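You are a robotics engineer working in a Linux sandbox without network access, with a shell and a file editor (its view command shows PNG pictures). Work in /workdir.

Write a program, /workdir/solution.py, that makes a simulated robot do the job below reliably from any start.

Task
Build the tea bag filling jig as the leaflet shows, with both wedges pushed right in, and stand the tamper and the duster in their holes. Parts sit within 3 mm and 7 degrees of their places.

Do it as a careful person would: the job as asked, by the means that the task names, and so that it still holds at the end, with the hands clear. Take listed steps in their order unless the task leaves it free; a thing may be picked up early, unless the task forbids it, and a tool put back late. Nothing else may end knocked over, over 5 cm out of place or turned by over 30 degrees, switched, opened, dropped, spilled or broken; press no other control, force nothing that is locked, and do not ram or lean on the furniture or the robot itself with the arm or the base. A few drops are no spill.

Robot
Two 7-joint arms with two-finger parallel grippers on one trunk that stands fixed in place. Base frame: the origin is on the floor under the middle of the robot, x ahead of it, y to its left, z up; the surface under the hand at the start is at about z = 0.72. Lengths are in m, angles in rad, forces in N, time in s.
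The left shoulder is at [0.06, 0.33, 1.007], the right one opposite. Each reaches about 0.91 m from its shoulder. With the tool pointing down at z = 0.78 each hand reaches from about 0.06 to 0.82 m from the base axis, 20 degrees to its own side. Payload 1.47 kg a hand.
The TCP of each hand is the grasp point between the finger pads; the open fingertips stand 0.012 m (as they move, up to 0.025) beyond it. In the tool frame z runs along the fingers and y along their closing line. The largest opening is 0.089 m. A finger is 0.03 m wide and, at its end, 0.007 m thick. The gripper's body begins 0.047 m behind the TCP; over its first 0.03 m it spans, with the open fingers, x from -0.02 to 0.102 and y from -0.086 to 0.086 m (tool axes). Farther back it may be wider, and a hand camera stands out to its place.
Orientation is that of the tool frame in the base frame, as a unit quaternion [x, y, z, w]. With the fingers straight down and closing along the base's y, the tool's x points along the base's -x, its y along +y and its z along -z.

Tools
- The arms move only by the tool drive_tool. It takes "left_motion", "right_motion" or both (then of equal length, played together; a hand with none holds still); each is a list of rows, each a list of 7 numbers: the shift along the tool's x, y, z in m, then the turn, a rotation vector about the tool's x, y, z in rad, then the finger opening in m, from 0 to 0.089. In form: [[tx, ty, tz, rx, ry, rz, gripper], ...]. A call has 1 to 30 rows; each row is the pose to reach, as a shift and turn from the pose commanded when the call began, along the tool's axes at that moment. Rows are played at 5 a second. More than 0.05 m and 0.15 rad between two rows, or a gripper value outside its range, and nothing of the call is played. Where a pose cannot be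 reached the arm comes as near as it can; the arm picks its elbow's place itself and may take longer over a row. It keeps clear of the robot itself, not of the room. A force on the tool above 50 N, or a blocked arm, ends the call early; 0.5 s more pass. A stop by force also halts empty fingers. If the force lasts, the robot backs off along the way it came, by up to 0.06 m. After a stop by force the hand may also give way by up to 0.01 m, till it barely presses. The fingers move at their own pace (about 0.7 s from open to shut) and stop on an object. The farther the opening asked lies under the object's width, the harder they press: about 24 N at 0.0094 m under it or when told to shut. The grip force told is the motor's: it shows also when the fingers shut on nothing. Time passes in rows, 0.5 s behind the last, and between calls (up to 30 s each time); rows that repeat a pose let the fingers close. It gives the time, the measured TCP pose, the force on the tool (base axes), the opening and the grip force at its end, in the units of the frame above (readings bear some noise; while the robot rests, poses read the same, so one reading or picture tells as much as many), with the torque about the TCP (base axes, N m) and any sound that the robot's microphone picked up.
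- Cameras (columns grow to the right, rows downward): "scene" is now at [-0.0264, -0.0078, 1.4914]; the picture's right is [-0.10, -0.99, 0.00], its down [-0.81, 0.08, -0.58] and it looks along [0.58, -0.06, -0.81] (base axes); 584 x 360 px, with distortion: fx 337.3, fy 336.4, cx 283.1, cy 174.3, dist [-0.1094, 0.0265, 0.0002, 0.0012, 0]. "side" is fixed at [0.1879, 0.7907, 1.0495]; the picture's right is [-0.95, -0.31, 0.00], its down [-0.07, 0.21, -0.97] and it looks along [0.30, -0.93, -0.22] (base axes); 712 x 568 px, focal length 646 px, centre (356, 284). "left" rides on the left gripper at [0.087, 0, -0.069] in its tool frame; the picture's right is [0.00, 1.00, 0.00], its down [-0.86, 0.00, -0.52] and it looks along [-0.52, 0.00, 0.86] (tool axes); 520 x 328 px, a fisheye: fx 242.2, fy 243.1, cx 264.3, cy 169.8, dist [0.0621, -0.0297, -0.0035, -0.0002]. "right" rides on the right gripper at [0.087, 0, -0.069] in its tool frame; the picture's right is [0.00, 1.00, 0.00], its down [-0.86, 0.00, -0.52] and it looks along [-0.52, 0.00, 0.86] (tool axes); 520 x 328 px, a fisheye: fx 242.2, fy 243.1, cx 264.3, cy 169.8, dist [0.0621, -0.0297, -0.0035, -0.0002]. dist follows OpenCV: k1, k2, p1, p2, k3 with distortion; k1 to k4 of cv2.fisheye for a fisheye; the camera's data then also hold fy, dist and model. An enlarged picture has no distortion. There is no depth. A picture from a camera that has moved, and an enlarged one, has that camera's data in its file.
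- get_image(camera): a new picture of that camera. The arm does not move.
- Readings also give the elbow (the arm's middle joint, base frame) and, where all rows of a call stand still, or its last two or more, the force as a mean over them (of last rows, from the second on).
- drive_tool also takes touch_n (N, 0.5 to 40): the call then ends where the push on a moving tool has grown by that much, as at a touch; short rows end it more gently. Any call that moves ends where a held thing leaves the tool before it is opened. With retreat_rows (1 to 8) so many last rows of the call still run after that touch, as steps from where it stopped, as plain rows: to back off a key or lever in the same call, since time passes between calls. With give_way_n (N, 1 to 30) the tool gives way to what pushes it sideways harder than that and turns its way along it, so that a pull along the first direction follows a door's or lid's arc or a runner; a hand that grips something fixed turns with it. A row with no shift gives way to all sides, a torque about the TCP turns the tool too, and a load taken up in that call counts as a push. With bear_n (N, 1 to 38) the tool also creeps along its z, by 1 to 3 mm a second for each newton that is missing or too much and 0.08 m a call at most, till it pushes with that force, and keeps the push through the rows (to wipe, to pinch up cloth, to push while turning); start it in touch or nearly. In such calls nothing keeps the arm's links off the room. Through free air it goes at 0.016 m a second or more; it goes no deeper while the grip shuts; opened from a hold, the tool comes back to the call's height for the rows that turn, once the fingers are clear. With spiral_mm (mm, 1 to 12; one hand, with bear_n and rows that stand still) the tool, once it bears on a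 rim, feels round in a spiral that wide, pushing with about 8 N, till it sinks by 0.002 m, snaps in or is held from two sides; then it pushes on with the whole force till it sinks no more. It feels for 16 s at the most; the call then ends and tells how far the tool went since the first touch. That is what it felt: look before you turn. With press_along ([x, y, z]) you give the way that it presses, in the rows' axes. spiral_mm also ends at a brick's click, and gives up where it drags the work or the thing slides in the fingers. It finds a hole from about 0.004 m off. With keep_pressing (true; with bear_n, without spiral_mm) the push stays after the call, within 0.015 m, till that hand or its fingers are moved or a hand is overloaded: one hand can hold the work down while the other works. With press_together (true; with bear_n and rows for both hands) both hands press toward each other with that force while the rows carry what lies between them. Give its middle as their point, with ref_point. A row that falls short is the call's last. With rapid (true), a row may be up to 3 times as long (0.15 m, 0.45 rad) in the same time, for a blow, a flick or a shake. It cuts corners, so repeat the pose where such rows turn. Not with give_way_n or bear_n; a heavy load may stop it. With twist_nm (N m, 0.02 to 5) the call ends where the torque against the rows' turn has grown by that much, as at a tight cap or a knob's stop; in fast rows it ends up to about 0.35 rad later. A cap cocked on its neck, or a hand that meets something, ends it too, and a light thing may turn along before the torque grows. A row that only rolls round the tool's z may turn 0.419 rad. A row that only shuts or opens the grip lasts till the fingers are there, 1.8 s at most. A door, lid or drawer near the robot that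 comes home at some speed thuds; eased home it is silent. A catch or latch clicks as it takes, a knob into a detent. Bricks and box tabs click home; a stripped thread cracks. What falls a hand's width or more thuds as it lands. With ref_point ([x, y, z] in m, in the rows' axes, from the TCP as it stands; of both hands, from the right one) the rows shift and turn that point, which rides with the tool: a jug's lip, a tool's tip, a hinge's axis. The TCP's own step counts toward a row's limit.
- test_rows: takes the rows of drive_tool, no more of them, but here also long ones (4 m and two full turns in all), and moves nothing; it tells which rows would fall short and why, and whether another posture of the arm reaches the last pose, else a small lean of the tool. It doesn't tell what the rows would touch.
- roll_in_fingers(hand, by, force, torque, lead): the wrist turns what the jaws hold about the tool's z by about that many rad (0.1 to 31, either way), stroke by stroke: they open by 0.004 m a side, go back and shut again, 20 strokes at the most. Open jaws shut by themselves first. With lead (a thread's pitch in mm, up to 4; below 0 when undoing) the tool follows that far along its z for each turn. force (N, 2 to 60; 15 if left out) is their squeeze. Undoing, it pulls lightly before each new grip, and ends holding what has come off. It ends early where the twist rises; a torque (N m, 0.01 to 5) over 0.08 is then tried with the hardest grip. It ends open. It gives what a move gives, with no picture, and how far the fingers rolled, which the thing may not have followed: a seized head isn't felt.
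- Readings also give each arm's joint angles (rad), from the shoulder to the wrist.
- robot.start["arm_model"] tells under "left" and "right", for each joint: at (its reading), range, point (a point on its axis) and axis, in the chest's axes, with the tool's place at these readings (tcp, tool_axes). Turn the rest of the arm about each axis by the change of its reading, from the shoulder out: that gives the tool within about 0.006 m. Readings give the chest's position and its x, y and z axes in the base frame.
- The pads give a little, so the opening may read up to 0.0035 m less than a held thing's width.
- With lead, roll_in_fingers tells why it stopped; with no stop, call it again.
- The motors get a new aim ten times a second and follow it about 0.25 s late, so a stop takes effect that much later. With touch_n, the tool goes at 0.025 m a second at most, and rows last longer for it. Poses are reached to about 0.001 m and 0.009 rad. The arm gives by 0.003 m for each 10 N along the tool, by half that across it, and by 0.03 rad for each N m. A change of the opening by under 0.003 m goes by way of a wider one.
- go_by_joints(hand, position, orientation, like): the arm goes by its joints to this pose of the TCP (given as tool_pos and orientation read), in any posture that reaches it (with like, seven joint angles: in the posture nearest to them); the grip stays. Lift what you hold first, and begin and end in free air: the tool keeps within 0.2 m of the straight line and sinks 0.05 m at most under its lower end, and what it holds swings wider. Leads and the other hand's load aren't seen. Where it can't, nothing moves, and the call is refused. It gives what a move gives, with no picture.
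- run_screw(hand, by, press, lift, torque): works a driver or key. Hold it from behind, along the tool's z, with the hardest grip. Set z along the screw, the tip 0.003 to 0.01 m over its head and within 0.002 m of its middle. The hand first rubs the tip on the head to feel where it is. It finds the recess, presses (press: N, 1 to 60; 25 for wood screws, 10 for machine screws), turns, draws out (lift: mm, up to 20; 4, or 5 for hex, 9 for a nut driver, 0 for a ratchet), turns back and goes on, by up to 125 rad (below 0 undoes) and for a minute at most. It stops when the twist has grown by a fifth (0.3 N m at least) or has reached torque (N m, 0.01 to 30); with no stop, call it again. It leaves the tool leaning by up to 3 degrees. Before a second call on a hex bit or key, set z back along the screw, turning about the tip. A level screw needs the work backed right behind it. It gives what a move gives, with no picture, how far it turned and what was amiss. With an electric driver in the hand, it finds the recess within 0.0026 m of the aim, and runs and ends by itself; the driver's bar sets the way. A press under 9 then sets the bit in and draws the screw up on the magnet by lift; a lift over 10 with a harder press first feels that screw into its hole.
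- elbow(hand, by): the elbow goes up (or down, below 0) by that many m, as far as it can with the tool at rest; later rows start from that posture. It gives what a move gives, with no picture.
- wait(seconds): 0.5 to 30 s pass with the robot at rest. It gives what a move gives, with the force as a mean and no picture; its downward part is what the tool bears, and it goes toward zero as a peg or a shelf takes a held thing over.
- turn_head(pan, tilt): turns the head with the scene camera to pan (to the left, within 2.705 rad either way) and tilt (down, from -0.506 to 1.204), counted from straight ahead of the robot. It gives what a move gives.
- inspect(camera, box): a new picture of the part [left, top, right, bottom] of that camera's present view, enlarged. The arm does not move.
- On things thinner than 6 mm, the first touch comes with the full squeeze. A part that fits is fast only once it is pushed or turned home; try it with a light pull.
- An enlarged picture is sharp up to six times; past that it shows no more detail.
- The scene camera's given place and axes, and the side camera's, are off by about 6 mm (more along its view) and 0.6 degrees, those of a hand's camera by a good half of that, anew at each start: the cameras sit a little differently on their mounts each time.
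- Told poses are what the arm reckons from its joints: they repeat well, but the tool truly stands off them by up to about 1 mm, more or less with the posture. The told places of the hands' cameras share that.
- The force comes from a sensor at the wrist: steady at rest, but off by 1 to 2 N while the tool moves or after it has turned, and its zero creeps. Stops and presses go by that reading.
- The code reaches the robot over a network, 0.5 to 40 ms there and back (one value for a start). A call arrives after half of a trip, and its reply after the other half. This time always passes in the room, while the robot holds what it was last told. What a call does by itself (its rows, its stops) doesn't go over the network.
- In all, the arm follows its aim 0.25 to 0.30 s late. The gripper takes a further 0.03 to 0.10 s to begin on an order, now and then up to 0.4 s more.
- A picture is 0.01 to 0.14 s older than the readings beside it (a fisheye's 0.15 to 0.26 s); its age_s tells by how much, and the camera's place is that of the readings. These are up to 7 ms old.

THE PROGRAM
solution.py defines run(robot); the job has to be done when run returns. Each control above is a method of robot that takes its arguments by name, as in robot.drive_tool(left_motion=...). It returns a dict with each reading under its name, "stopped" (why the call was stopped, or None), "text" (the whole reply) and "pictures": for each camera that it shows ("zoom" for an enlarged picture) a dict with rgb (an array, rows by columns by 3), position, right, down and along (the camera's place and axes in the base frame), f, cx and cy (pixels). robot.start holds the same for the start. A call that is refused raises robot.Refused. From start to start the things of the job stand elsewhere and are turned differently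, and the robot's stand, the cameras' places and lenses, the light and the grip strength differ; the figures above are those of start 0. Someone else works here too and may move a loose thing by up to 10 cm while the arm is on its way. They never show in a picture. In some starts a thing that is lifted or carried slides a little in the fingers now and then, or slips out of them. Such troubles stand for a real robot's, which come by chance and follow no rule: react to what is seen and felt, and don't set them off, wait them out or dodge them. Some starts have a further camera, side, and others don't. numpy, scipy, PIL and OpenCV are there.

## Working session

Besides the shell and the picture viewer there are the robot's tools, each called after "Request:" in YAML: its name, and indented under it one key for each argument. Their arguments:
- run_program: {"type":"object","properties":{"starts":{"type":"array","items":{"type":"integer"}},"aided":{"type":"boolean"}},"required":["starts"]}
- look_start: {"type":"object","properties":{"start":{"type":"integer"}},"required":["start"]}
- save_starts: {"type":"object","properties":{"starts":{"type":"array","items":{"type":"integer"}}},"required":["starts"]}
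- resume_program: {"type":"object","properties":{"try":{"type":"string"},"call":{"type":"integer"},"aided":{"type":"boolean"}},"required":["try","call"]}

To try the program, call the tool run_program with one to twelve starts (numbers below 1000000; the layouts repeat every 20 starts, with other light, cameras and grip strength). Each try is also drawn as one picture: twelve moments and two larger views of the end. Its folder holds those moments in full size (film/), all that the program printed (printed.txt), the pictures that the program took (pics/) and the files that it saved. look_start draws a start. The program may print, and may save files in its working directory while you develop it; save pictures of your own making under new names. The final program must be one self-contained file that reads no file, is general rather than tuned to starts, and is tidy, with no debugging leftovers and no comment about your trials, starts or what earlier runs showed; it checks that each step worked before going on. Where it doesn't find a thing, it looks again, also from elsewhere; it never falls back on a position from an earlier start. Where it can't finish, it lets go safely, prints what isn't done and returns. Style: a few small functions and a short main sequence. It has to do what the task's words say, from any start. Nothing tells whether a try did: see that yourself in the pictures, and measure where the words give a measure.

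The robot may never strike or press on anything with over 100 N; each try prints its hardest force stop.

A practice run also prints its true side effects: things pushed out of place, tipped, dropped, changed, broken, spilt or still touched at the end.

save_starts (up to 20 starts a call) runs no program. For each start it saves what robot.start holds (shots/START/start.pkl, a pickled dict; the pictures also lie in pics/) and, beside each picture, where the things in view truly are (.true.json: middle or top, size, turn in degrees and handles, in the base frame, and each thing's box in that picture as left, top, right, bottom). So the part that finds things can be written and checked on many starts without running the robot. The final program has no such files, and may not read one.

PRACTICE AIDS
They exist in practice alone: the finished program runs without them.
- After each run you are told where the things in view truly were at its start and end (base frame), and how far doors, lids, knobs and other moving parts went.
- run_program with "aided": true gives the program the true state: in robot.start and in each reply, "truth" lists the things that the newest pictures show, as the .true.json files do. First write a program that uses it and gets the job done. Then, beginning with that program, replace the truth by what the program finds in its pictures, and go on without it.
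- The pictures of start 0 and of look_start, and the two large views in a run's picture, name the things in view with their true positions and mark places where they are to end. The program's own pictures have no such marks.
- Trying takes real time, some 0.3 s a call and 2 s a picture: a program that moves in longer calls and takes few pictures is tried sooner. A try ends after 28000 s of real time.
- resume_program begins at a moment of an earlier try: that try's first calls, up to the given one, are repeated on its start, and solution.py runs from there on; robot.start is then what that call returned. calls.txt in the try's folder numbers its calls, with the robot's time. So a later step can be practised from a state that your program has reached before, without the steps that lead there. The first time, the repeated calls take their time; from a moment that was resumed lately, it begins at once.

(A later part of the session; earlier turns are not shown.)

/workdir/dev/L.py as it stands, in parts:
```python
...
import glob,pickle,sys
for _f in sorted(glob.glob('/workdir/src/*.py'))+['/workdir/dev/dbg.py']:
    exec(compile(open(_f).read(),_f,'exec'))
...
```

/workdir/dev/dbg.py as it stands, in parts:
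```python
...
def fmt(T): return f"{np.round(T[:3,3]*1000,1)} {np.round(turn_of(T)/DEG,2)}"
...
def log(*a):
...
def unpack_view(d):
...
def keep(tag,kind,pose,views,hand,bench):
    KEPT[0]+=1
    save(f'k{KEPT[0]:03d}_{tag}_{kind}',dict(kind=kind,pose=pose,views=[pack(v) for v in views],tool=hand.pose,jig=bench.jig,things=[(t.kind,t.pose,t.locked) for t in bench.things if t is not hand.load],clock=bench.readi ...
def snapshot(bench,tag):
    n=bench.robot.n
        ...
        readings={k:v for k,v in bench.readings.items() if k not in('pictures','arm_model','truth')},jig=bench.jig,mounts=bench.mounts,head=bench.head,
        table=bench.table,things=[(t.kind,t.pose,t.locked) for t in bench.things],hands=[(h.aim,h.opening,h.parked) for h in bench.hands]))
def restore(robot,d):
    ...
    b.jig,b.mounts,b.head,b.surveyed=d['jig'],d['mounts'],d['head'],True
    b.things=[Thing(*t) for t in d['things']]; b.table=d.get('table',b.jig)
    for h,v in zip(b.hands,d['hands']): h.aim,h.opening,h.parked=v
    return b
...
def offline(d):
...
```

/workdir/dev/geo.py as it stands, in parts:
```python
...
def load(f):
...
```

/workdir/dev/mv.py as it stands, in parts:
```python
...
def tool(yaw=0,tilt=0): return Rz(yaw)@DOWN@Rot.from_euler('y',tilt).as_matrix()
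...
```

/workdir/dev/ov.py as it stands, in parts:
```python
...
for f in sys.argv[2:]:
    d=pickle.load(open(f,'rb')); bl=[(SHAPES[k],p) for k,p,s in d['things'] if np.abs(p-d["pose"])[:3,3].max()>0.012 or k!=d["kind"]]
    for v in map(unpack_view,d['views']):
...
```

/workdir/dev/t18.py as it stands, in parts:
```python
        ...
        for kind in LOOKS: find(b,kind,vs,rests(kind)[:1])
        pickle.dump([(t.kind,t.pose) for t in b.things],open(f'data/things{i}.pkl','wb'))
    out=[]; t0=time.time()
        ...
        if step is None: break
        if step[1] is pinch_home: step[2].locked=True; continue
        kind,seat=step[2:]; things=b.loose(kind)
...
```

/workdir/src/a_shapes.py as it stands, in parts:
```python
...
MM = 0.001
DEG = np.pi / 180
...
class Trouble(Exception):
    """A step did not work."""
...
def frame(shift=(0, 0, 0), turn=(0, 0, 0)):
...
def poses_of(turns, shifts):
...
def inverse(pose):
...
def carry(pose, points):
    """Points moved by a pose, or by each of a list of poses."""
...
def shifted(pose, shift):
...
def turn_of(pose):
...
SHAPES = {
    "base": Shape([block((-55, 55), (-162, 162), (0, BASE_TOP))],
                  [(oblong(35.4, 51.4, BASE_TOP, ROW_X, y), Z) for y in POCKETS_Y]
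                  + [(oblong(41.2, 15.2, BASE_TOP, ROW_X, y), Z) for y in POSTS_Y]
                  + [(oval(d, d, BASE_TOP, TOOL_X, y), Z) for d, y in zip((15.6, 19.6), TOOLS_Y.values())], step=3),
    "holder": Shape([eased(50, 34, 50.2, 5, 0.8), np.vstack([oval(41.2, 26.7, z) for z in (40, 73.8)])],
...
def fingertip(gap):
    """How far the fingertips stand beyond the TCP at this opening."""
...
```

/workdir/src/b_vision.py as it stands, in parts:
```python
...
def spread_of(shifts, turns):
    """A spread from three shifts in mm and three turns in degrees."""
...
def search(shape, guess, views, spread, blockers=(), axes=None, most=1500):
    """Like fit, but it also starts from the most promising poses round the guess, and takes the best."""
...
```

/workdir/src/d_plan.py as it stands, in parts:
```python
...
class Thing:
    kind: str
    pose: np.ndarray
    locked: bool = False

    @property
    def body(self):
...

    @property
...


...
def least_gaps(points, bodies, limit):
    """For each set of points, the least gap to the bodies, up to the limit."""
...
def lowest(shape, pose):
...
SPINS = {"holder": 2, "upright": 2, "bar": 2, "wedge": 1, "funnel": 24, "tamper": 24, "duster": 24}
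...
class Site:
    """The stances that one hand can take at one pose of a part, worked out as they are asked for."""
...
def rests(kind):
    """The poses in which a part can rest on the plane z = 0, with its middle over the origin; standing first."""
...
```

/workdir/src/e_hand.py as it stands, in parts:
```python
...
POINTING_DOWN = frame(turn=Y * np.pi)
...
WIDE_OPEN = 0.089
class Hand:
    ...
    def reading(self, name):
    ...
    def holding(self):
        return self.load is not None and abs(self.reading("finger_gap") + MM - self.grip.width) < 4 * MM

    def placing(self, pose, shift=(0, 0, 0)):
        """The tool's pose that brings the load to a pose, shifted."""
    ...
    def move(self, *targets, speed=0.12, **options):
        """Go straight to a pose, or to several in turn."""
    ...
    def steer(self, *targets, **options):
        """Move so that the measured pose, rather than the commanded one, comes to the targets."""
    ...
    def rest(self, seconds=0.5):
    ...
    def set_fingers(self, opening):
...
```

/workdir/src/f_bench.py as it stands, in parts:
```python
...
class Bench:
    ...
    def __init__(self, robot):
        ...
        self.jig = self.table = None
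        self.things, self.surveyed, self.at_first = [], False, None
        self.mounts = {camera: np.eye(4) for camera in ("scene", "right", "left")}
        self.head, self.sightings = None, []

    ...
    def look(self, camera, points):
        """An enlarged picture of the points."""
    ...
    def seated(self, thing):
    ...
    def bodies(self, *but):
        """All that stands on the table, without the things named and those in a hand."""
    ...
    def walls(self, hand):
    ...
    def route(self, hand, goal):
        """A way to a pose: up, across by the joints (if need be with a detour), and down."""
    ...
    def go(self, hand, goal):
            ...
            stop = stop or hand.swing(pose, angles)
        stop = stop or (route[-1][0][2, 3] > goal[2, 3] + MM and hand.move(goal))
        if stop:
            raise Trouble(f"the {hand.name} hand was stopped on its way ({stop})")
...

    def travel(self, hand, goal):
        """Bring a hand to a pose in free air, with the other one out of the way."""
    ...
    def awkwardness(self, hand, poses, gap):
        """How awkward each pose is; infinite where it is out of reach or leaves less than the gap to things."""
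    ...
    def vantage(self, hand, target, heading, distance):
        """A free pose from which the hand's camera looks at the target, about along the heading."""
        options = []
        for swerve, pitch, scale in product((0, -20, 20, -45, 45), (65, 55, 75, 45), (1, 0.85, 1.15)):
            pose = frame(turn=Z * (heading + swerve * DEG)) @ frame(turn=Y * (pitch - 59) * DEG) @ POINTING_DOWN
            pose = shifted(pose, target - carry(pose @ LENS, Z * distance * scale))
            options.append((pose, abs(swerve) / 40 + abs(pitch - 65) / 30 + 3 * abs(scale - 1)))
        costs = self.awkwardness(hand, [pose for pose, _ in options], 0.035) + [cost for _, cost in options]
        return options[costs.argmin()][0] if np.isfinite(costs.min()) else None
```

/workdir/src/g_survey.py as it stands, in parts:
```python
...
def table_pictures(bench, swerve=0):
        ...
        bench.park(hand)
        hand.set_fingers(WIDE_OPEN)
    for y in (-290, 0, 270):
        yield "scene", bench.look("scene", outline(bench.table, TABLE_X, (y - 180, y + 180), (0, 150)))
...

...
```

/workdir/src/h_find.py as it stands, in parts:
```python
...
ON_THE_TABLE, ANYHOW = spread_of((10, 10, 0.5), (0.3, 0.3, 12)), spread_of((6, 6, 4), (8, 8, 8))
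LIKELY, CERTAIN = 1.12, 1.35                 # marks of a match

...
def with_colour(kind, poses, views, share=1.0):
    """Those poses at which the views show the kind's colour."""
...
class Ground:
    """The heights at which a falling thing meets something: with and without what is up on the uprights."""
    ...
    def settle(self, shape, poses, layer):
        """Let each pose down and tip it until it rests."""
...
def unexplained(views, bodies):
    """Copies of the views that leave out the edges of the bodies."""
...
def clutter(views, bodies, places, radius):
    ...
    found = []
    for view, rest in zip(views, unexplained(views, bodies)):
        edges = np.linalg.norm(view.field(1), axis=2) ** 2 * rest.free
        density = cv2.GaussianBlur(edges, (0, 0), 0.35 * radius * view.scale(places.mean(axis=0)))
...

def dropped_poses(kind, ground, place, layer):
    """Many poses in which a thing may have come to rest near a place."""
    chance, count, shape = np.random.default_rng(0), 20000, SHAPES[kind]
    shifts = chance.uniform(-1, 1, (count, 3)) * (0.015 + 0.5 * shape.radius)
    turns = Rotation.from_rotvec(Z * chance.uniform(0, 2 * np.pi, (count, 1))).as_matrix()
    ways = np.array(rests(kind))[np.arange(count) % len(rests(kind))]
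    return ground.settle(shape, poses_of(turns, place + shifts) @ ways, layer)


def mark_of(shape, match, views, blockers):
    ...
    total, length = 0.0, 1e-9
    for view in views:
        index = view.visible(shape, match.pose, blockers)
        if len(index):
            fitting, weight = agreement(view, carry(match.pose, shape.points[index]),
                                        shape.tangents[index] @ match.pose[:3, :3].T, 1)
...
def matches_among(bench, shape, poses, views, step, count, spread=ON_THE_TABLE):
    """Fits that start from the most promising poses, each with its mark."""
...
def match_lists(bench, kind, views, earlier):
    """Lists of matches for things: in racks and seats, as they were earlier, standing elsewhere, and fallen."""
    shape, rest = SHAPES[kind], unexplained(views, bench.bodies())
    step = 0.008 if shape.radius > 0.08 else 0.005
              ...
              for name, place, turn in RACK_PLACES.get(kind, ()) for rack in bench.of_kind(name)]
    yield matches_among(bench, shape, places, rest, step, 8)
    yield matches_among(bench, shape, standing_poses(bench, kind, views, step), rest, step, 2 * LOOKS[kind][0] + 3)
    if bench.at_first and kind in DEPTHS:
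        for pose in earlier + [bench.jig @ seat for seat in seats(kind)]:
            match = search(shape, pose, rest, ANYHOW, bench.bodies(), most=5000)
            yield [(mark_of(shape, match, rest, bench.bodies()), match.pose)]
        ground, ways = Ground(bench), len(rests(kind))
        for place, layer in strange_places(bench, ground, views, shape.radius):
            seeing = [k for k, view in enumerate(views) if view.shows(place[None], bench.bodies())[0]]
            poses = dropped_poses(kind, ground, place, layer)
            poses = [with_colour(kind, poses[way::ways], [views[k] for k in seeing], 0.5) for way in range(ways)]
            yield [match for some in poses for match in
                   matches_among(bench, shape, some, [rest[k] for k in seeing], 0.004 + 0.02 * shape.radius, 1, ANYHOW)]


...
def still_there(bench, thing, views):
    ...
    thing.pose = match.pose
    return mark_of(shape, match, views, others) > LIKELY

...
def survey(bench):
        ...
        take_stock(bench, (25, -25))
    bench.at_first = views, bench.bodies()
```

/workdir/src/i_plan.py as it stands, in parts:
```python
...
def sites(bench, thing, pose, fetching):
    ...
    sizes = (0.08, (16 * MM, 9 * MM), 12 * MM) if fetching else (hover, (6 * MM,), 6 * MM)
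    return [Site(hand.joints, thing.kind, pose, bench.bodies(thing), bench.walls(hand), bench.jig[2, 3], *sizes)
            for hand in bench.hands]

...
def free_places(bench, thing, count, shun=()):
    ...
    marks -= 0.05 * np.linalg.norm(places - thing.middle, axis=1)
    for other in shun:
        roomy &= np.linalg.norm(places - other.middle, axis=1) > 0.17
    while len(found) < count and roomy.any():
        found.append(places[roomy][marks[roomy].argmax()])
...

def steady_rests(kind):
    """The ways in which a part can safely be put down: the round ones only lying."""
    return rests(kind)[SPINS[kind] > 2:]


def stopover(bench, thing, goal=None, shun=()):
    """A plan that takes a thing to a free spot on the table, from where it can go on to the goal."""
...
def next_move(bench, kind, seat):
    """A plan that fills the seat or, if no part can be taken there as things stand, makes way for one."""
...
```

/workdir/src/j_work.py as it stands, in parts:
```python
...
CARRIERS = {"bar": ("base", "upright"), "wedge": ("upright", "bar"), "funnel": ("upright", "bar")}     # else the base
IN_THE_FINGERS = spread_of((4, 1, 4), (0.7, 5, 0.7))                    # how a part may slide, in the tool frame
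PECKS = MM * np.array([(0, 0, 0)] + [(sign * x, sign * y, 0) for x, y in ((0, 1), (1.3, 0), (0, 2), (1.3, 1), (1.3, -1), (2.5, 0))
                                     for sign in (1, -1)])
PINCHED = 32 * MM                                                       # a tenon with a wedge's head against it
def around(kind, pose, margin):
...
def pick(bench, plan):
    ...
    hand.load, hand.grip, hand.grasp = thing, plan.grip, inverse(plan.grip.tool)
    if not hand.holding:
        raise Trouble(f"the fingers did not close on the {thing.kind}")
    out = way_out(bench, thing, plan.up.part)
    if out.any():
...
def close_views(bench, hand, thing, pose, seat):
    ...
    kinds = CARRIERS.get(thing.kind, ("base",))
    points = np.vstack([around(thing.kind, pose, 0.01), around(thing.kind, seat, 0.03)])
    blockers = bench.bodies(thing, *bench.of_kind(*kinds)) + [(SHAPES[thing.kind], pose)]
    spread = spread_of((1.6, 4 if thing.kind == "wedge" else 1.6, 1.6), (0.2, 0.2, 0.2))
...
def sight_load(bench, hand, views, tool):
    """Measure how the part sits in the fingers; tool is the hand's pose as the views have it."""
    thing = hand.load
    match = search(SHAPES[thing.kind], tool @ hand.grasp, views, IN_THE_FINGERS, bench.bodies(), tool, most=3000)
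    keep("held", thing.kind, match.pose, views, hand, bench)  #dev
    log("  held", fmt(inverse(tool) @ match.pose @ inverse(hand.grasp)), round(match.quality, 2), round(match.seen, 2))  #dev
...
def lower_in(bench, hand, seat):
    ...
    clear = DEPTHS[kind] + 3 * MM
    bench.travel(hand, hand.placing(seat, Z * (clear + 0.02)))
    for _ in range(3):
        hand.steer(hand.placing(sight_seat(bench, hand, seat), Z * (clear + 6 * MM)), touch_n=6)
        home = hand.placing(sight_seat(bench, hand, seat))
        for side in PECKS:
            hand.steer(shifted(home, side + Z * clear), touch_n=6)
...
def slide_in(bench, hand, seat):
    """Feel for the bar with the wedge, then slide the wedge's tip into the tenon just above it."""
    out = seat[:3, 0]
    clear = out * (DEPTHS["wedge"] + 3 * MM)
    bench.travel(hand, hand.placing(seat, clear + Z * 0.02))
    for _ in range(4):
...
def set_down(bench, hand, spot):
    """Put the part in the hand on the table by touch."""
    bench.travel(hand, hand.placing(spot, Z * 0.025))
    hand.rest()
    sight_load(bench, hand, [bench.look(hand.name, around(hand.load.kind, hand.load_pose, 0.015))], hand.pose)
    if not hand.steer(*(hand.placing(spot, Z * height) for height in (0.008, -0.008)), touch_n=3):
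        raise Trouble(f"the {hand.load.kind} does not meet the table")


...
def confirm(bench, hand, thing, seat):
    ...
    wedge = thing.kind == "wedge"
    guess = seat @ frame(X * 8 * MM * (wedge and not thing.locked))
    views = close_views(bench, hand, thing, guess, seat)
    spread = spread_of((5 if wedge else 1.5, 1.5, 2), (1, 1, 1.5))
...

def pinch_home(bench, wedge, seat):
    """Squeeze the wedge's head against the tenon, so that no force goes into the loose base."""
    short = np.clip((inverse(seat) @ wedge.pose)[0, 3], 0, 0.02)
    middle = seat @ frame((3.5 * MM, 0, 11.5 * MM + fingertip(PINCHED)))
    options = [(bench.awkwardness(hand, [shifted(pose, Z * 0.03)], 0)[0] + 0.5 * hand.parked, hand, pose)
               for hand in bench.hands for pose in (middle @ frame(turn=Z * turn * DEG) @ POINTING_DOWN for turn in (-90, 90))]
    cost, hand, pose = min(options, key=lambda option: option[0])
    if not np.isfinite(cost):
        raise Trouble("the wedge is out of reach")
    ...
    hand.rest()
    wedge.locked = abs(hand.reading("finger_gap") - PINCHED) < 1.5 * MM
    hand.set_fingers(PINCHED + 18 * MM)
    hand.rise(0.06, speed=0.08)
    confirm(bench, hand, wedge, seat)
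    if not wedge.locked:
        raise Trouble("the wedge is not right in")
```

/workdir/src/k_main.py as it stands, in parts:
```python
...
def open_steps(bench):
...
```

```bash
cd /workdir; python - <<'E'
def sub(p,*pairs):
    s=open(p).read()
    for a,b in pairs:
        assert a in s,(p,a)
        s=s.replace(a,b)
    open(p,'w').write(s)
sub('src/i_plan.py',
('''    return [Site(hand.joints, thing.kind, pose, bench.bodies(thing), bench.walls(hand), bench.jig[2, 3], *sizes)
''','''    table = min(bench.jig[2, 3], lowest(SHAPES[thing.kind], pose))
    return [Site(hand.joints, thing.kind, pose, bench.bodies(thing), bench.walls(hand), table, *sizes)
'''),
('''    for other in shun:
        roomy &= np.linalg.norm(places - other.middle, axis=1) > 0.17
''','''    roomy &= least_gaps(places[:, None], [other.body for other in shun], 0.2) > 0.09 + SHAPES[thing.kind].radius
'''),
('''def steady_rests(kind):
    """The ways in which a part can safely be put down: the round ones only lying."""
    return rests(kind)[SPINS[kind] > 2:]


''',''),('steady_rests','rests'))
sub('src/h_find.py',
('LIKELY, CERTAIN = 1.12, 1.35                 # marks of a match','UNCHANGED, LIKELY, CERTAIN = 0.95, 1.1, 1.25     # marks of a match'),
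('others) > LIKELY','others) > UNCHANGED'),
('''def dropped_poses(kind, ground, place, layer):
    """Many poses in which a thing may have come to rest near a place."""
    chance, count, shape = np.random.default_rng(0), 20000, SHAPES[kind]
''','''def dropped_poses(shape, rest, ground, place, layer):
    """Many poses in which a thing may have come to lie near a place, much as in one of its rests."""
    chance, count = np.random.default_rng(0), 5000
'''),
('''    ways = np.array(rests(kind))[np.arange(count) % len(rests(kind))]
    return ground.settle(shape, poses_of(turns, place + shifts) @ ways, layer)
''','''    return ground.settle(shape, poses_of(turns, place + shifts) @ rest, layer)
'''),
('''        ground, ways = Ground(bench), len(rests(kind))
''','''        ground = Ground(bench)
'''),
('''            poses = dropped_poses(kind, ground, place, layer)
            poses = [with_colour(kind, poses[way::ways], [views[k] for k in seeing], 0.5) for way in range(ways)]
            yield [match for some in poses for match in
                   matches_among(bench, shape, some, [rest[k] for k in seeing], 0.004 + 0.02 * shape.radius, 1, ANYHOW)]
''','''            for rest in rests(kind) if seeing else ():
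                poses = with_colour(kind, dropped_poses(shape, rest, ground, place, layer), [views[k] for k in seeing], 0.5)
                yield matches_among(bench, shape, poses, [bare[k] for k in seeing], 0.004 + 0.02 * shape.radius, 1, ANYHOW)
'''),
('shape, rest = SHAPES[kind], unexplained','shape, bare = SHAPES[kind], unexplained'),
('places, rest, step, 8','places, bare, step, 8'),('views, step), rest, step','views, step), bare, step'),
('pose, rest, ANYHOW','pose, bare, ANYHOW'),('match, rest, bench.bodies()','match, bare, bench.bodies()'),
('for view, rest in zip(views, unexplained(views, bodies))','for view, bare in zip(views, unexplained(views, bodies))'),('* rest.free','* bare.free'),
('''    bench.at_first = views, bench.bodies()
''','''    for view in views:
        view.fields.clear()
    bench.at_first = views, bench.bodies()
'''))
sub('src/d_plan.py',('    locked: bool = False\n',''))
sub('src/e_hand.py',
('''        return self.load is not None and abs(self.reading("finger_gap") + MM - self.grip.width) < 4 * MM
''','''        return self.load is not None and self.reading("finger_gap") > self.opening + 2 * MM
'''))
sub('src/f_bench.py',
('''self.things, self.surveyed, self.at_first = [], False, None
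''','''self.things, self.surveyed, self.at_first, self.locked = [], False, None, set()
'''),
('''        stop = stop or (route[-1][0][2, 3] > goal[2, 3] + MM and hand.move(goal))
''','''        if route[-1][0][2, 3] > goal[2, 3] + MM:
            stop = stop or (hand.move(goal, touch_n=8) if hand.load else hand.move(goal))
'''))
sub('src/g_survey.py',('''        hand.set_fingers(WIDE_OPEN)
''','''        if hand.opening < WIDE_OPEN:
            hand.set_fingers(WIDE_OPEN)
'''))
sub('src/j_work.py',
('''IN_THE_FINGERS = spread_of((4, 1, 4), (0.7, 5, 0.7))                    # how a part may slide, in the tool frame
''','''SLID = spread_of((4, 1, 4), (0.7, 5, 0.7))                              # how a part may sit, in the tool frame
SLID_FAR = spread_of((6, 1, 9), (0.7, 7, 0.7))
'''),
('''    if not hand.holding:
        raise Trouble(f"the fingers did not close on the {thing.kind}")
''','''    if abs(hand.reading("finger_gap") + MM - plan.grip.width) > 4 * MM:
        raise Trouble(f"the fingers did not close on the {thing.kind}")
'''),
('''    thing = hand.load
    match = search(SHAPES[thing.kind], tool @ hand.grasp, views, IN_THE_FINGERS, bench.bodies(), tool, most=3000)
''','''    thing, guess = hand.load, tool @ hand.grasp
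    match = search(SHAPES[thing.kind], guess, views, SLID, bench.bodies(), tool, most=3000)
    if match.quality < 0.85:
        far = search(SHAPES[thing.kind], shifted(guess, -Z * 0.016), views, SLID_FAR, bench.bodies(), tool, most=5000)
        log("  far", fmt(inverse(tool) @ far.pose @ inverse(hand.grasp)), round(far.quality, 2), round(match.quality, 2))  #dev
        match = far if far.quality > match.quality + 0.07 else match
'''),
('''    points = np.vstack([around(thing.kind, pose, 0.01), around(thing.kind, seat, 0.03)])
''','''    points = np.vstack([around(thing.kind, pose, 0.01), around(thing.kind, seat, 0.03)])
'''),
('''    bench.travel(hand, hand.placing(seat, Z * (clear + 0.02)))
    for _ in range(3):
''','''    bench.travel(hand, hand.placing(seat, Z * (clear + 0.028)))
    for pecks in (PECKS[:2], PECKS, PECKS):
'''),('for side in PECKS:','for side in pecks:'),
('''    bench.travel(hand, hand.placing(spot, Z * 0.025))
    hand.rest()
    sight_load(bench, hand, [bench.look(hand.name, around(hand.load.kind, hand.load_pose, 0.015))], hand.pose)
    if not hand.steer(*(hand.placing(spot, Z * height) for height in (0.008, -0.008)), touch_n=3):
        raise Trouble(f"the {hand.load.kind} does not meet the table")
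''','''    bench.travel(hand, hand.placing(spot, Z * 0.03))
    hand.rest()
    sight_load(bench, hand, [bench.look(hand.name, around(hand.load.kind, hand.load_pose, 0.025))], hand.pose)
    if not hand.steer(*(hand.placing(spot, Z * height) for height in (0.008, -0.008)), touch_n=3):
        raise Trouble(f"the {hand.load.kind} does not meet the table")
    if np.abs(hand.load_pose - spot)[:3, 3].max() > 8 * MM:
        raise Trouble(f"the {hand.load.kind} met something on its way down")
    hand.grasp = inverse(hand.pose) @ spot
'''),
('''    guess = seat @ frame(X * 8 * MM * (wedge and not thing.locked))
''','''    guess = seat @ frame(X * (inverse(seat) @ thing.pose)[0, 3] * wedge)
'''),
('''    options = [(bench.awkwardness(hand, [shifted(pose, Z * 0.03)], 0)[0] + 0.5 * hand.parked, hand, pose)
               for hand in bench.hands for pose in (middle @ frame(turn=Z * turn * DEG) @ POINTING_DOWN for turn in (-90, 90))]
    cost, hand, pose = min(options, key=lambda option: option[0])
''','''    options = []
    for hand, turn, lean in product(bench.hands, np.radians((-90, 90)), np.radians((0, 10, 20, 30))):
        tips = frame(carry(seat, np.array([3.5, 0, 11.5 + 5 * np.tan(lean)]) * MM), -Y * lean) @ frame(turn=turn_of(seat))
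        pose = tips @ frame(Z * fingertip(PINCHED), Z * turn) @ POINTING_DOWN
        cost = bench.awkwardness(hand, [shifted(pose, Z * height) for height in (0.03, 0.07)], 0).sum()
        options.append((cost + 0.5 * hand.parked + 2 * lean, hand, pose))
    cost, hand, pose = min(options, key=lambda option: option[0])
'''),
('''    middle = seat @ frame((3.5 * MM, 0, 11.5 * MM + fingertip(PINCHED)))
''',''),
('''    wedge.locked = abs(hand.reading("finger_gap") - PINCHED) < 1.5 * MM
''','''    short = hand.reading("finger_gap") - PINCHED
    wedge.pose = seat @ frame(X * short)
'''),
('''    if not wedge.locked:
        raise Trouble("the wedge is not right in")
''','''    if abs(short) > 1.5 * MM:
        raise Trouble("the wedge is not right in")
    bench.locked.add(end_of(seat))
'''),
('''def pinch_home(''','''def end_of(seat):
    """The end of the bar at which a wedge's seat lies."""
    return "left" if seat[1, 0] > 0 else "right"


def pinch_home('''),
('''    out = seat[:3, 0]
''','''    bench.locked.discard(end_of(seat))
    out = seat[:3, 0]
'''),
('clear + Z * 0.02))','clear + Z * 0.025))'))
sub('src/k_main.py',('not thing.locked','end_of(seat) not in bench.locked'),('Z * 0.025','Z * 0.03'))
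s=open('dev/dbg.py').read()
s=s.replace('(t.kind,t.pose,t.locked)','(t.kind,t.pose)').replace('Thing(*t)','Thing(*t[:2])').replace("table=bench.table,things=","table=bench.table,locked=bench.locked,things=").replace("    for h,v in zip(b.hands,d['hands'])","    b.locked=d.get('locked',set())\n    if 'first' in d: b.at_first=([unpack_view(v) for v in d['first'][0]],[(SHAPES[t[0]],t[1]) for t in d['first'][1]])\n    for h,v in zip(b.hands,d['hands'])")
open('dev/dbg.py','w').write(s)
import re
for f in ('t18','t21','t22','t26','t24'):
    s=open(f'dev/{f}.py').read().replace('Thing(*t)','Thing(*t[:2])').replace('step[2].locked=True','b.locked.add(end_of(step[3]))').replace(',t.locked)',')')
    open(f'dev/{f}.py','w').write(s)
s=open('dev/ov.py').read().replace("for k,p,s in d['things']","for k,p,*s in d['things']"); open('dev/ov.py','w').write(s)
E
cat > dev/mkres.py <<'E'
# usage: mkres.py snapshot.pkl  -> dev/x_state.py
import sys,base64,zlib,pickle,glob,os
d=pickle.load(open(sys.argv[1],'rb')); D=os.path.dirname(sys.argv[1])
if len(sys.argv)>2: D=sys.argv[2]
d['first']=(pickle.load(open(sorted(glob.glob(D+'/v*.pkl'))[0],'rb'))['views'],pickle.load(open(sorted(glob.glob(D+'/s*_*.pkl'))[0],'rb'))['things'])
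open('/workdir/dev/x_state.py','w').write("\nimport base64,zlib\nSTATE=pickle.loads(zlib.decompress(base64.b64decode(%r)))\n"%base64.b64encode(zlib.compress(pickle.dumps(d))).decode())
print('call',d['n'])
E
cat > dev/t27.py <<'E'
exec(open('/workdir/dev/L.py').read())
# plan on from snapshots
for f in sys.argv[1:]:
    b=offline(pickle.load(open(f,'rb'))); out=[]; t0=time.time()
    kind,seat=next(s for s in open_steps(b) if s[1] is bring)[2:]
    for k in range(5):
        plan=next_move(b,kind,seat)
        if not plan: out.append('STUCK'); break
        out.append(f"{plan.thing.kind[:2]}{plan.hand.name[0].upper()}{plan.cost:.1f} to {np.round((inverse(b.jig)@plan.down.part)[:3,3]*1000)} lean {np.degrees(np.arccos(-plan.up.tool[2,2])):.0f},{np.degrees(np.arccos(-plan.down.tool[2,2])):.0f};"); plan.thing.pose=plan.down.part
        if b.seated(plan.thing): break
    print(f,*out,f'{time.time()-t0:.0f}s',flush=True)
E
cat > dev/t28.py <<'E'
exec(open('/workdir/dev/L.py').read())
# far search on kept held sightings
for f in sys.argv[1:]:
    d=pickle.load(open(f,'rb')); vs=[unpack_view(v) for v in d['views']]; bl=[(SHAPES[t[0]],t[1]) for t in d['things']]; sh=SHAPES[d['kind']]; tool=d['tool']
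    m=search(sh,d['pose'],vs,SLID,bl,tool,most=3000)
    if m.quality>0.85: continue
    t=time.time(); far=search(sh,shifted(d['pose'],-Z*0.016),vs,SLID_FAR,bl,tool,most=5000)
    D=inverse(tool)@far.pose@inverse(d['pose'])@tool
    if far.quality>m.quality+0.02: print(f[5:],round(m.quality,2),round(far.quality,2),fmt(D),f'{time.time()-t:.1f}s')
E
(python dev/t27.py $(ls runs/018_start27/s*_bar.pkl | head -1) $(ls runs/018_start34/s*_wedge.pkl | head -2) $(ls runs/018_start22/s*_bar.pkl | head -1) & timeout 500 python dev/t28.py runs/018_start{1,29,3,6}/k*held*; wait)
```

```text
runs/018_start27/s189_bar.pkl baR7.0 to [-113.  -23.   -0.] lean 0,0; baR0.2 to [ 20.   0. 103.] lean 0,0; 11s
runs/018_start34/s275_wedge.pkl weL2.1 to [-160.   70.    0.] lean 10,10; weR1.8 to [  20. -145.  115.] lean 10,10; 20s
runs/018_start34/s290_wedge.pkl weR1.8 to [  20. -145.  115.] lean 10,10; 0s
runs/018_start22/s408_bar.pkl fuR2.2 to [-121. -300.    1.] lean 9,10; baL7.3 to [-112.   22.    0.] lean 10,10; baL0.5 to [ 20.   0. 103.] lean 1,0; 19s
018_start1/k010_held_holder.pkl 0.68 0.73 [-1.2 -0.1  0.5] [ 0.34 -0.51 -0.08] 0.7s
018_start1/k011_held_holder.pkl 0.72 0.75 [-0.2 -0.1  0.2] [ 0.21  0.09 -0.02] 0.6s
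018_start1/k018_held_upright.pkl 0.65 0.96 [ 0.1 -0.1 23.1] [ 0.2  -0.68  0.29] 0.5s
018_start1/k019_held_upright.pkl 0.75 0.96 [ 0.3 -0.3 21.4] [-0.   -0.81  0.26] 0.5s
018_start1/k020_held_upright.pkl 0.76 0.96 [ 0.7 -0.4 20.5] [ 0.07 -1.38  0.21] 0.5s
018_start1/k021_held_upright.pkl 0.71 0.92 [-0.4 -0.6 21.5] [-0.12 -0.59  0.1 ] 0.5s
018_start1/k022_held_upright.pkl 0.78 0.96 [ 0.4 -0.7 21.1] [ 0.09 -0.93  0.14] 0.7s
018_start1/k023_held_upright.pkl 0.81 0.95 [ 0.7 -0.8 20.3] [-0.04 -0.83  0.02] 0.7s
018_start1/k024_held_upright.pkl 0.74 1.0 [ 3.1 -0.8 18.1] [-0.07 -3.24 -0.33] 0.3s
018_start29/k002_held_holder.pkl 0.43 0.47 [ 6.2 -0.  22.7] [ 0.26 -8.32 -0.01] 0.6s
018_start29/k003_held_holder.pkl 0.42 0.79 [ 3.9 -0.6 34.8] [-0.01 -1.12  0.22] 0.3s
018_start29/k009_held_holder.pkl 0.73 0.76 [-0.2 -0.1  0.3] [0.06 0.53 0.14] 0.6s
018_start29/k010_held_holder.pkl 0.75 0.78 [-0.1 -0.4 -0. ] [-0.3   0.64  0.05] 0.6s
018_start29/k027_held_upright.pkl 0.82 0.84 [-4.3  0.1 17.7] [ 0.44 -1.41 -0.09] 0.5s
018_start29/k045_held_wedge.pkl 0.79 1.0 [-7.   0.2 28.3] [-0.05 -0.3  -0.01] 0.6s
018_start3/k059_held_tamper.pkl 0.77 0.8 [-0.5 -0.1  0.3] [-0.22  1.02  0.  ] 0.3s
018_start6/k006_held_holder.pkl 0.78 0.83 [-0.6  0.2  0.9] [-0.08  0.33 -0.24] 0.8s
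```

```bash
cd /workdir; ls; wc -l src/*.py; cat dev/build.sh; cat dev/L.py; free -m
```

```text
data
dev
pics
runs
shots
solution.py
src
src_old1
src_old2
src_old3
start0
v
  255 src/a_shapes.py
  215 src/b_vision.py
   63 src/c_arm.py
  223 src/d_plan.py
   84 src/e_hand.py
  143 src/f_bench.py
   90 src/g_survey.py
  243 src/h_find.py
  130 src/i_plan.py
  217 src/j_work.py
   62 src/k_main.py
 1725 total
#!/bin/bash
cd /workdir
if [ $# -eq 0 ]; then cat src/*.py | grep -v '#dev$' > solution.py; else cat src/*.py > solution.py; fi
for f in "$@"; do cat dev/$f.py >> solution.py; done
python -c "import ast;ast.parse(open('solution.py').read())"; wc -l solution.py
import os
os.environ['OPENBLAS_NUM_THREADS']='1'; os.environ['OMP_NUM_THREADS']='1'
import cv2; cv2.setNumThreads(1)
import glob,pickle,sys
for _f in sorted(glob.glob('/workdir/src/*.py'))+['/workdir/dev/dbg.py']:
    exec(compile(open(_f).read(),_f,'exec'))
np.set_printoptions(suppress=True,linewidth=200)
log=lambda *a: print(*a) if DEBUG else None
               total        used        free      shared  buff/cache   available
Mem:            3984         331        3514          13         366        3652
Swap:              0           0           0
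```

```bash
cd /workdir; cat src/j_work.py src/k_main.py
```

```text
# ---------------------------------------------------------------- picking a part up and setting it in

CARRIERS = {"bar": ("base", "upright"), "wedge": ("upright", "bar"), "funnel": ("upright", "bar")}     # else the base
SLID = spread_of((4, 1, 4), (0.7, 5, 0.7))                              # how a part may sit, in the tool frame
SLID_FAR = spread_of((6, 1, 9), (0.7, 7, 0.7))
PECKS = MM * np.array([(0, 0, 0)] + [(sign * x, sign * y, 0) for x, y in ((0, 1), (1.3, 0), (0, 2), (1.3, 1), (1.3, -1), (2.5, 0))
                                     for sign in (1, -1)])
PINCHED = 32 * MM                                                       # a tenon with a wedge's head against it


def around(kind, pose, margin):
    shape = SHAPES[kind]
    return carry(pose, block(*np.c_[shape.low - margin, shape.high + margin]))


def pick(bench, plan):
    hand, thing = plan.hand, plan.thing
    hand.set_fingers(plan.grip.width + plan.up.slack)
    bench.travel(hand, shifted(plan.up.tool, Z * 0.07))
    hand.rest()
    view = bench.look(hand.name, around(thing.kind, plan.up.part, 0.015))
    match = search(SHAPES[thing.kind], plan.up.part, [view], spread_of((3, 3, 0.7), (0.4, 0.4, 3)), bench.bodies(thing))
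    keep("pick", thing.kind, match.pose, [view], hand, bench)  #dev
    log("pick", thing.kind, hand.name, "moved", fmt(inverse(plan.up.part) @ match.pose), round(match.quality, 2), round(match.seen, 2))  #dev
    if match.quality < 0.6:
        bench.things.remove(thing)
        raise Trouble(f"the {thing.kind} is not where it was")
    thing.pose = match.pose
    if hand.steer(thing.pose @ plan.grip.tool, touch_n=5):
        raise Trouble(f"the fingers met something on the way to the {thing.kind}")
    hand.set_fingers(plan.grip.width - 12 * MM)
    hand.load, hand.grip, hand.grasp = thing, plan.grip, inverse(plan.grip.tool)
    if abs(hand.reading("finger_gap") + MM - plan.grip.width) > 4 * MM:
        raise Trouble(f"the fingers did not close on the {thing.kind}")
    out = way_out(bench, thing, plan.up.part)
    if out.any():
        hand.move(*(shifted(hand.aim, shift + Z * 4 * MM) for shift in (0, out)), speed=0.03, touch_n=6)


@lru_cache(None)
def carrier_shape(kinds):
    return joined([(SHAPES[kind], seat) for kind in kinds for seat in seats(kind) or [np.eye(4)]])


def close_views(bench, hand, thing, pose, seat):
    """Views of a thing near its seat from the hand and the head, their poses corrected by what carries the seat."""
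    kinds = CARRIERS.get(thing.kind, ("base",))
    points = np.vstack([around(thing.kind, pose, 0.01), around(thing.kind, seat, 0.03)])
    blockers = bench.bodies(thing, *bench.of_kind(*kinds)) + [(SHAPES[thing.kind], pose)]
    spread = spread_of((1.6, 4 if thing.kind == "wedge" else 1.6, 1.6), (0.2, 0.2, 0.2))
    hand.rest()
    views = [bench.look(camera, points) for camera in (hand.name, "scene")]
    matches = [search(carrier_shape(kinds), bench.jig, [view], spread, blockers, frame(seat[:3, 3])) for view in views]
    for view, match in zip(views, matches):
        log("  reg", fmt(inverse(frame(seat[:3, 3])) @ match.pose @ inverse(bench.jig) @ frame(seat[:3, 3])), round(match.quality, 2), round(match.seen, 2))  #dev
        if match.quality > 0.5:
            view.pose = bench.jig @ inverse(match.pose) @ view.pose
    if max(match.quality for match in matches) < 0.5:
        raise Trouble("the jig is not where it was")
    return views


def sight_load(bench, hand, views, tool):
    """Measure how the part sits in the fingers; tool is the hand's pose as the views have it."""
    thing, guess = hand.load, tool @ hand.grasp
    match = search(SHAPES[thing.kind], guess, views, SLID, bench.bodies(), tool, most=3000)
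    if match.quality < 0.85:
        far = search(SHAPES[thing.kind], shifted(guess, -Z * 0.016), views, SLID_FAR, bench.bodies(), tool, most=5000)
        log("  far", fmt(inverse(tool) @ far.pose @ inverse(hand.grasp)), round(far.quality, 2), round(match.quality, 2))  #dev
        match = far if far.quality > match.quality + 0.07 else match
    keep("held", thing.kind, match.pose, views, hand, bench)  #dev
    log("  held", fmt(inverse(tool) @ match.pose @ inverse(hand.grasp)), round(match.quality, 2), round(match.seen, 2))  #dev
    if match.quality < 0.5 or not hand.holding:
        raise Trouble(f"the {thing.kind} is not seen in the hand")
    hand.grasp = inverse(tool) @ match.pose


def sight_seat(bench, hand, seat):
    """Measure the part in the hand against its seat; gives the seat's pose as the arm reckons it."""
    views = close_views(bench, hand, hand.load, hand.load_pose, seat)
    correction = views[0].pose @ inverse(views[0].told @ bench.mounts[hand.name])
    sight_load(bench, hand, views, correction @ hand.pose)
    log("  vs seat", fmt(inverse(seat) @ correction @ hand.load_pose))  #dev
    return inverse(correction) @ seat


def lower_in(bench, hand, seat):
    """Line the part up over its seat and lower it by touch; where it catches, try again a little to the side."""
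    kind = hand.load.kind
    clear = DEPTHS[kind] + 3 * MM
    bench.travel(hand, hand.placing(seat, Z * (clear + 0.028)))
    for pecks in (PECKS[:2], PECKS, PECKS):
        hand.steer(hand.placing(sight_seat(bench, hand, seat), Z * (clear + 6 * MM)), touch_n=6)
        home = hand.placing(sight_seat(bench, hand, seat))
        for side in pecks:
            hand.steer(shifted(home, side + Z * clear), touch_n=6)
            hand.steer(*(shifted(home, side + Z * z) for z in (clear - 2.5 * MM, -3 * MM)), speed=0.02, touch_n=6)
            short = hand.pose[2, 3] - home[2, 3]
            if short < 6 * MM and hand.holding:
                return
            log("  CAUGHT", kind, round(short * 1000, 1))  #dev
            hand.rise(max(clear - short, 2 * MM), speed=0.04, touch_n=12)
            if not hand.holding:
                raise Trouble(f"the {kind} has slipped out")
    raise Trouble(f"the {kind} does not go in")


def slide_in(bench, hand, seat):
    """Feel for the bar with the wedge, then slide the wedge's tip into the tenon just above it."""
    bench.locked.discard(end_of(seat))
    out = seat[:3, 0]
    clear = out * (DEPTHS["wedge"] + 3 * MM)
    bench.travel(hand, hand.placing(seat, clear + Z * 0.025))
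    for _ in range(4):
        hand.steer(hand.placing(sight_seat(bench, hand, seat), clear + Z * 7 * MM), touch_n=3)
        home = hand.placing(sight_seat(bench, hand, seat))
        hand.steer(*(shifted(home, clear + Z * z * MM) for z in (3, -4)), speed=0.01, touch_n=2)
        home[2, 3] = hand.pose[2, 3] + 0.6 * MM
        hand.steer(shifted(home, clear))
        hand.steer(shifted(home, out * 7 * MM), speed=0.02, touch_n=3)
        aim = sight_seat(bench, hand, seat)
        if sits("wedge", hand.load_pose, aim):
            return
        log("  CAUGHT wedge", fmt(inverse(aim) @ hand.load_pose))  #dev
        hand.steer(shifted(home, clear), touch_n=6)
    raise Trouble("the wedge does not go in")


def set_down(bench, hand, spot):
    """Put the part in the hand on the table by touch."""
    bench.travel(hand, hand.placing(spot, Z * 0.03))
    hand.rest()
    sight_load(bench, hand, [bench.look(hand.name, around(hand.load.kind, hand.load_pose, 0.025))], hand.pose)
    if not hand.steer(*(hand.placing(spot, Z * height) for height in (0.008, -0.008)), touch_n=3):
        raise Trouble(f"the {hand.load.kind} does not meet the table")
    if np.abs(hand.load_pose - spot)[:3, 3].max() > 8 * MM:
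        raise Trouble(f"the {hand.load.kind} met something on its way down")
    hand.grasp = inverse(hand.pose) @ spot


def release(hand, slack):
    hand.load.pose = hand.load_pose
    hand.set_fingers(hand.grip.width + slack)
    hand.load = None
    hand.rise(0.08, speed=0.08)


def confirm(bench, hand, thing, seat):
    """See that a part has stayed in its seat."""
    wedge = thing.kind == "wedge"
    guess = seat @ frame(X * (inverse(seat) @ thing.pose)[0, 3] * wedge)
    views = close_views(bench, hand, thing, guess, seat)
    spread = spread_of((5 if wedge else 1.5, 1.5, 2), (1, 1, 1.5))
    match = search(SHAPES[thing.kind], guess, views, spread, bench.bodies(thing), guess)
    keep("seated", thing.kind, match.pose, views, hand, bench)  #dev
    log("  seated", fmt(inverse(seat) @ match.pose), round(match.quality, 2), round(match.seen, 2))  #dev
    thing.pose = match.pose
    if match.quality < 0.55 or not sits(thing.kind, thing.pose, seat):
        raise Trouble(f"the {thing.kind} is not in its seat")


def bring(bench, kind, seat):
    """Set a part of this kind into the seat or, if none can be taken there as things stand, make way for one."""
    plan = next_move(bench, kind, seat)
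    if plan is None:
        raise Trouble(f"there is no way to bring a {kind} to its seat")
    hand, thing, goal = plan.hand, plan.thing, plan.down.part
    log("PLAN", kind, thing.kind, hand.name, round(plan.cost, 2), fmt(inverse(bench.jig) @ plan.up.part), fmt(inverse(bench.jig) @ goal))  #dev
    pick(bench, plan)
    if sits(kind, goal, seat):
        (slide_in if kind == "wedge" else lower_in)(bench, hand, goal)
    elif thing.kind == "bar":
        hand.move(shifted(hand.aim, (goal - plan.up.part)[:3, 3]), speed=0.015, touch_n=8)
    else:
        set_down(bench, hand, goal)
    release(hand, plan.down.slack)
    if sits(kind, goal, seat):
        confirm(bench, hand, thing, goal)


def end_of(seat):
    """The end of the bar at which a wedge's seat lies."""
    return "left" if seat[1, 0] > 0 else "right"


def pinch_home(bench, wedge, seat):
    """Squeeze the wedge's head against the tenon, so that no force goes into the loose base."""
    short = np.clip((inverse(seat) @ wedge.pose)[0, 3], 0, 0.02)
    options = []
    for hand, turn, lean in product(bench.hands, np.radians((-90, 90)), np.radians((0, 10, 20, 30))):
        tips = frame(carry(seat, np.array([3.5, 0, 11.5 + 5 * np.tan(lean)]) * MM), -Y * lean) @ frame(turn=turn_of(seat))
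        pose = tips @ frame(Z * fingertip(PINCHED), Z * turn) @ POINTING_DOWN
        cost = bench.awkwardness(hand, [shifted(pose, Z * height) for height in (0.03, 0.07)], 0).sum()
        options.append((cost + 0.5 * hand.parked + 2 * lean, hand, pose))
    cost, hand, pose = min(options, key=lambda option: option[0])
    if not np.isfinite(cost):
        raise Trouble("the wedge is out of reach")
    log("PINCH", hand.name, round(short * 1000, 1))  #dev
    hand.set_fingers(PINCHED + short + 14 * MM)
    bench.travel(hand, shifted(pose, seat[:3, 0] * short / 2 + Z * 0.03))
    if hand.steer(shifted(pose, seat[:3, 0] * short / 2), touch_n=4):
        raise Trouble("the fingers met something on the way to the wedge")
    for share in (0.35, 0):
        hand.opening = PINCHED + 2 * share * short
        hand.steer(shifted(pose, seat[:3, 0] * share * short), speed=0.005)
    hand.set_fingers(0)
    hand.rest()
    short = hand.reading("finger_gap") - PINCHED
    wedge.pose = seat @ frame(X * short)
    hand.set_fingers(PINCHED + 18 * MM)
    hand.rise(0.06, speed=0.08)
    confirm(bench, hand, wedge, seat)
    if abs(short) > 1.5 * MM:
        raise Trouble("the wedge is not right in")
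    bench.locked.add(end_of(seat))


# ---------------------------------------------------------------- the job

SETBACKS, STEPS = 12, 60                     # the most that the program goes through


def open_steps(bench):
    """What is still to do, in the leaflet's order: a name, a function and its arguments."""
    for kind in DEPTHS:
        for seat in (bench.jig @ seat for seat in seats(kind)):
            thing = next((thing for thing in bench.of_kind(kind) if sits(kind, thing.pose, seat)), None)
            if thing is None:
                yield f"{kind} to be set in", bring, kind, seat
            elif kind == "wedge" and end_of(seat) not in bench.locked:
                yield "wedge to be pushed right in", pinch_home, thing, seat


def put_aside(bench, hand):
    """Set the part in the hand down on a free spot, in a way that the present grip allows."""
    thing = hand.load
    poses = [spot for rest, place in product(rests(thing.kind), free_places(bench, thing, 3))
             for spot in spots(bench, thing, place, rest)]
    tools = [hand.placing(pose, Z * 0.03) for pose in poses]
    costs = bench.awkwardness(hand, tools, 0.02) + [10 * (1 + tool[2, 2]) for tool in tools] if poses else [np.inf]
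    set_down(bench, hand, poses[np.argmin(costs)] if np.isfinite(np.min(costs)) else thing.pose)


def free_hands(bench):
    """Leave nothing in the hands, and lift them clear."""
    for hand in bench.hands:
        if hand.holding and not attempt(put_aside, bench, hand) and hand.holding:
            hand.rise(-0.2, touch_n=3)
        if hand.load:
            release(hand, 10 * MM)


def build(bench):
    """Work through the leaflet, taking stock after each setback and at the end."""
    setbacks, checked = 0, False
    for _ in range(STEPS):
        step = next(open_steps(bench), None)
        if (step is None and checked) or setbacks == SETBACKS or (step and step[1] is bring and not bench.loose(step[2])):
            break
        if step: snapshot(bench, step[0].split()[0])  #dev
        checked = step is None
        if checked or not attempt(step[1], bench, *step[2:]):
            setbacks += not checked
            free_hands(bench)
            attempt(take_stock, bench)


def run(robot):
    robot = Spy(robot)  #dev
    bench = Bench(robot)
    if "STATE" in globals(): bench = restore(robot, STATE)  #dev
    if bench.surveyed or attempt(survey, bench):
        build(bench)
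        for hand in bench.hands:
            attempt(bench.park, hand)
    undone = [step[0] for step in open_steps(bench)] if bench.things else ["everything"]
    print("Not done: " + ", ".join(undone) + "." if undone else "The jig is built.")
```

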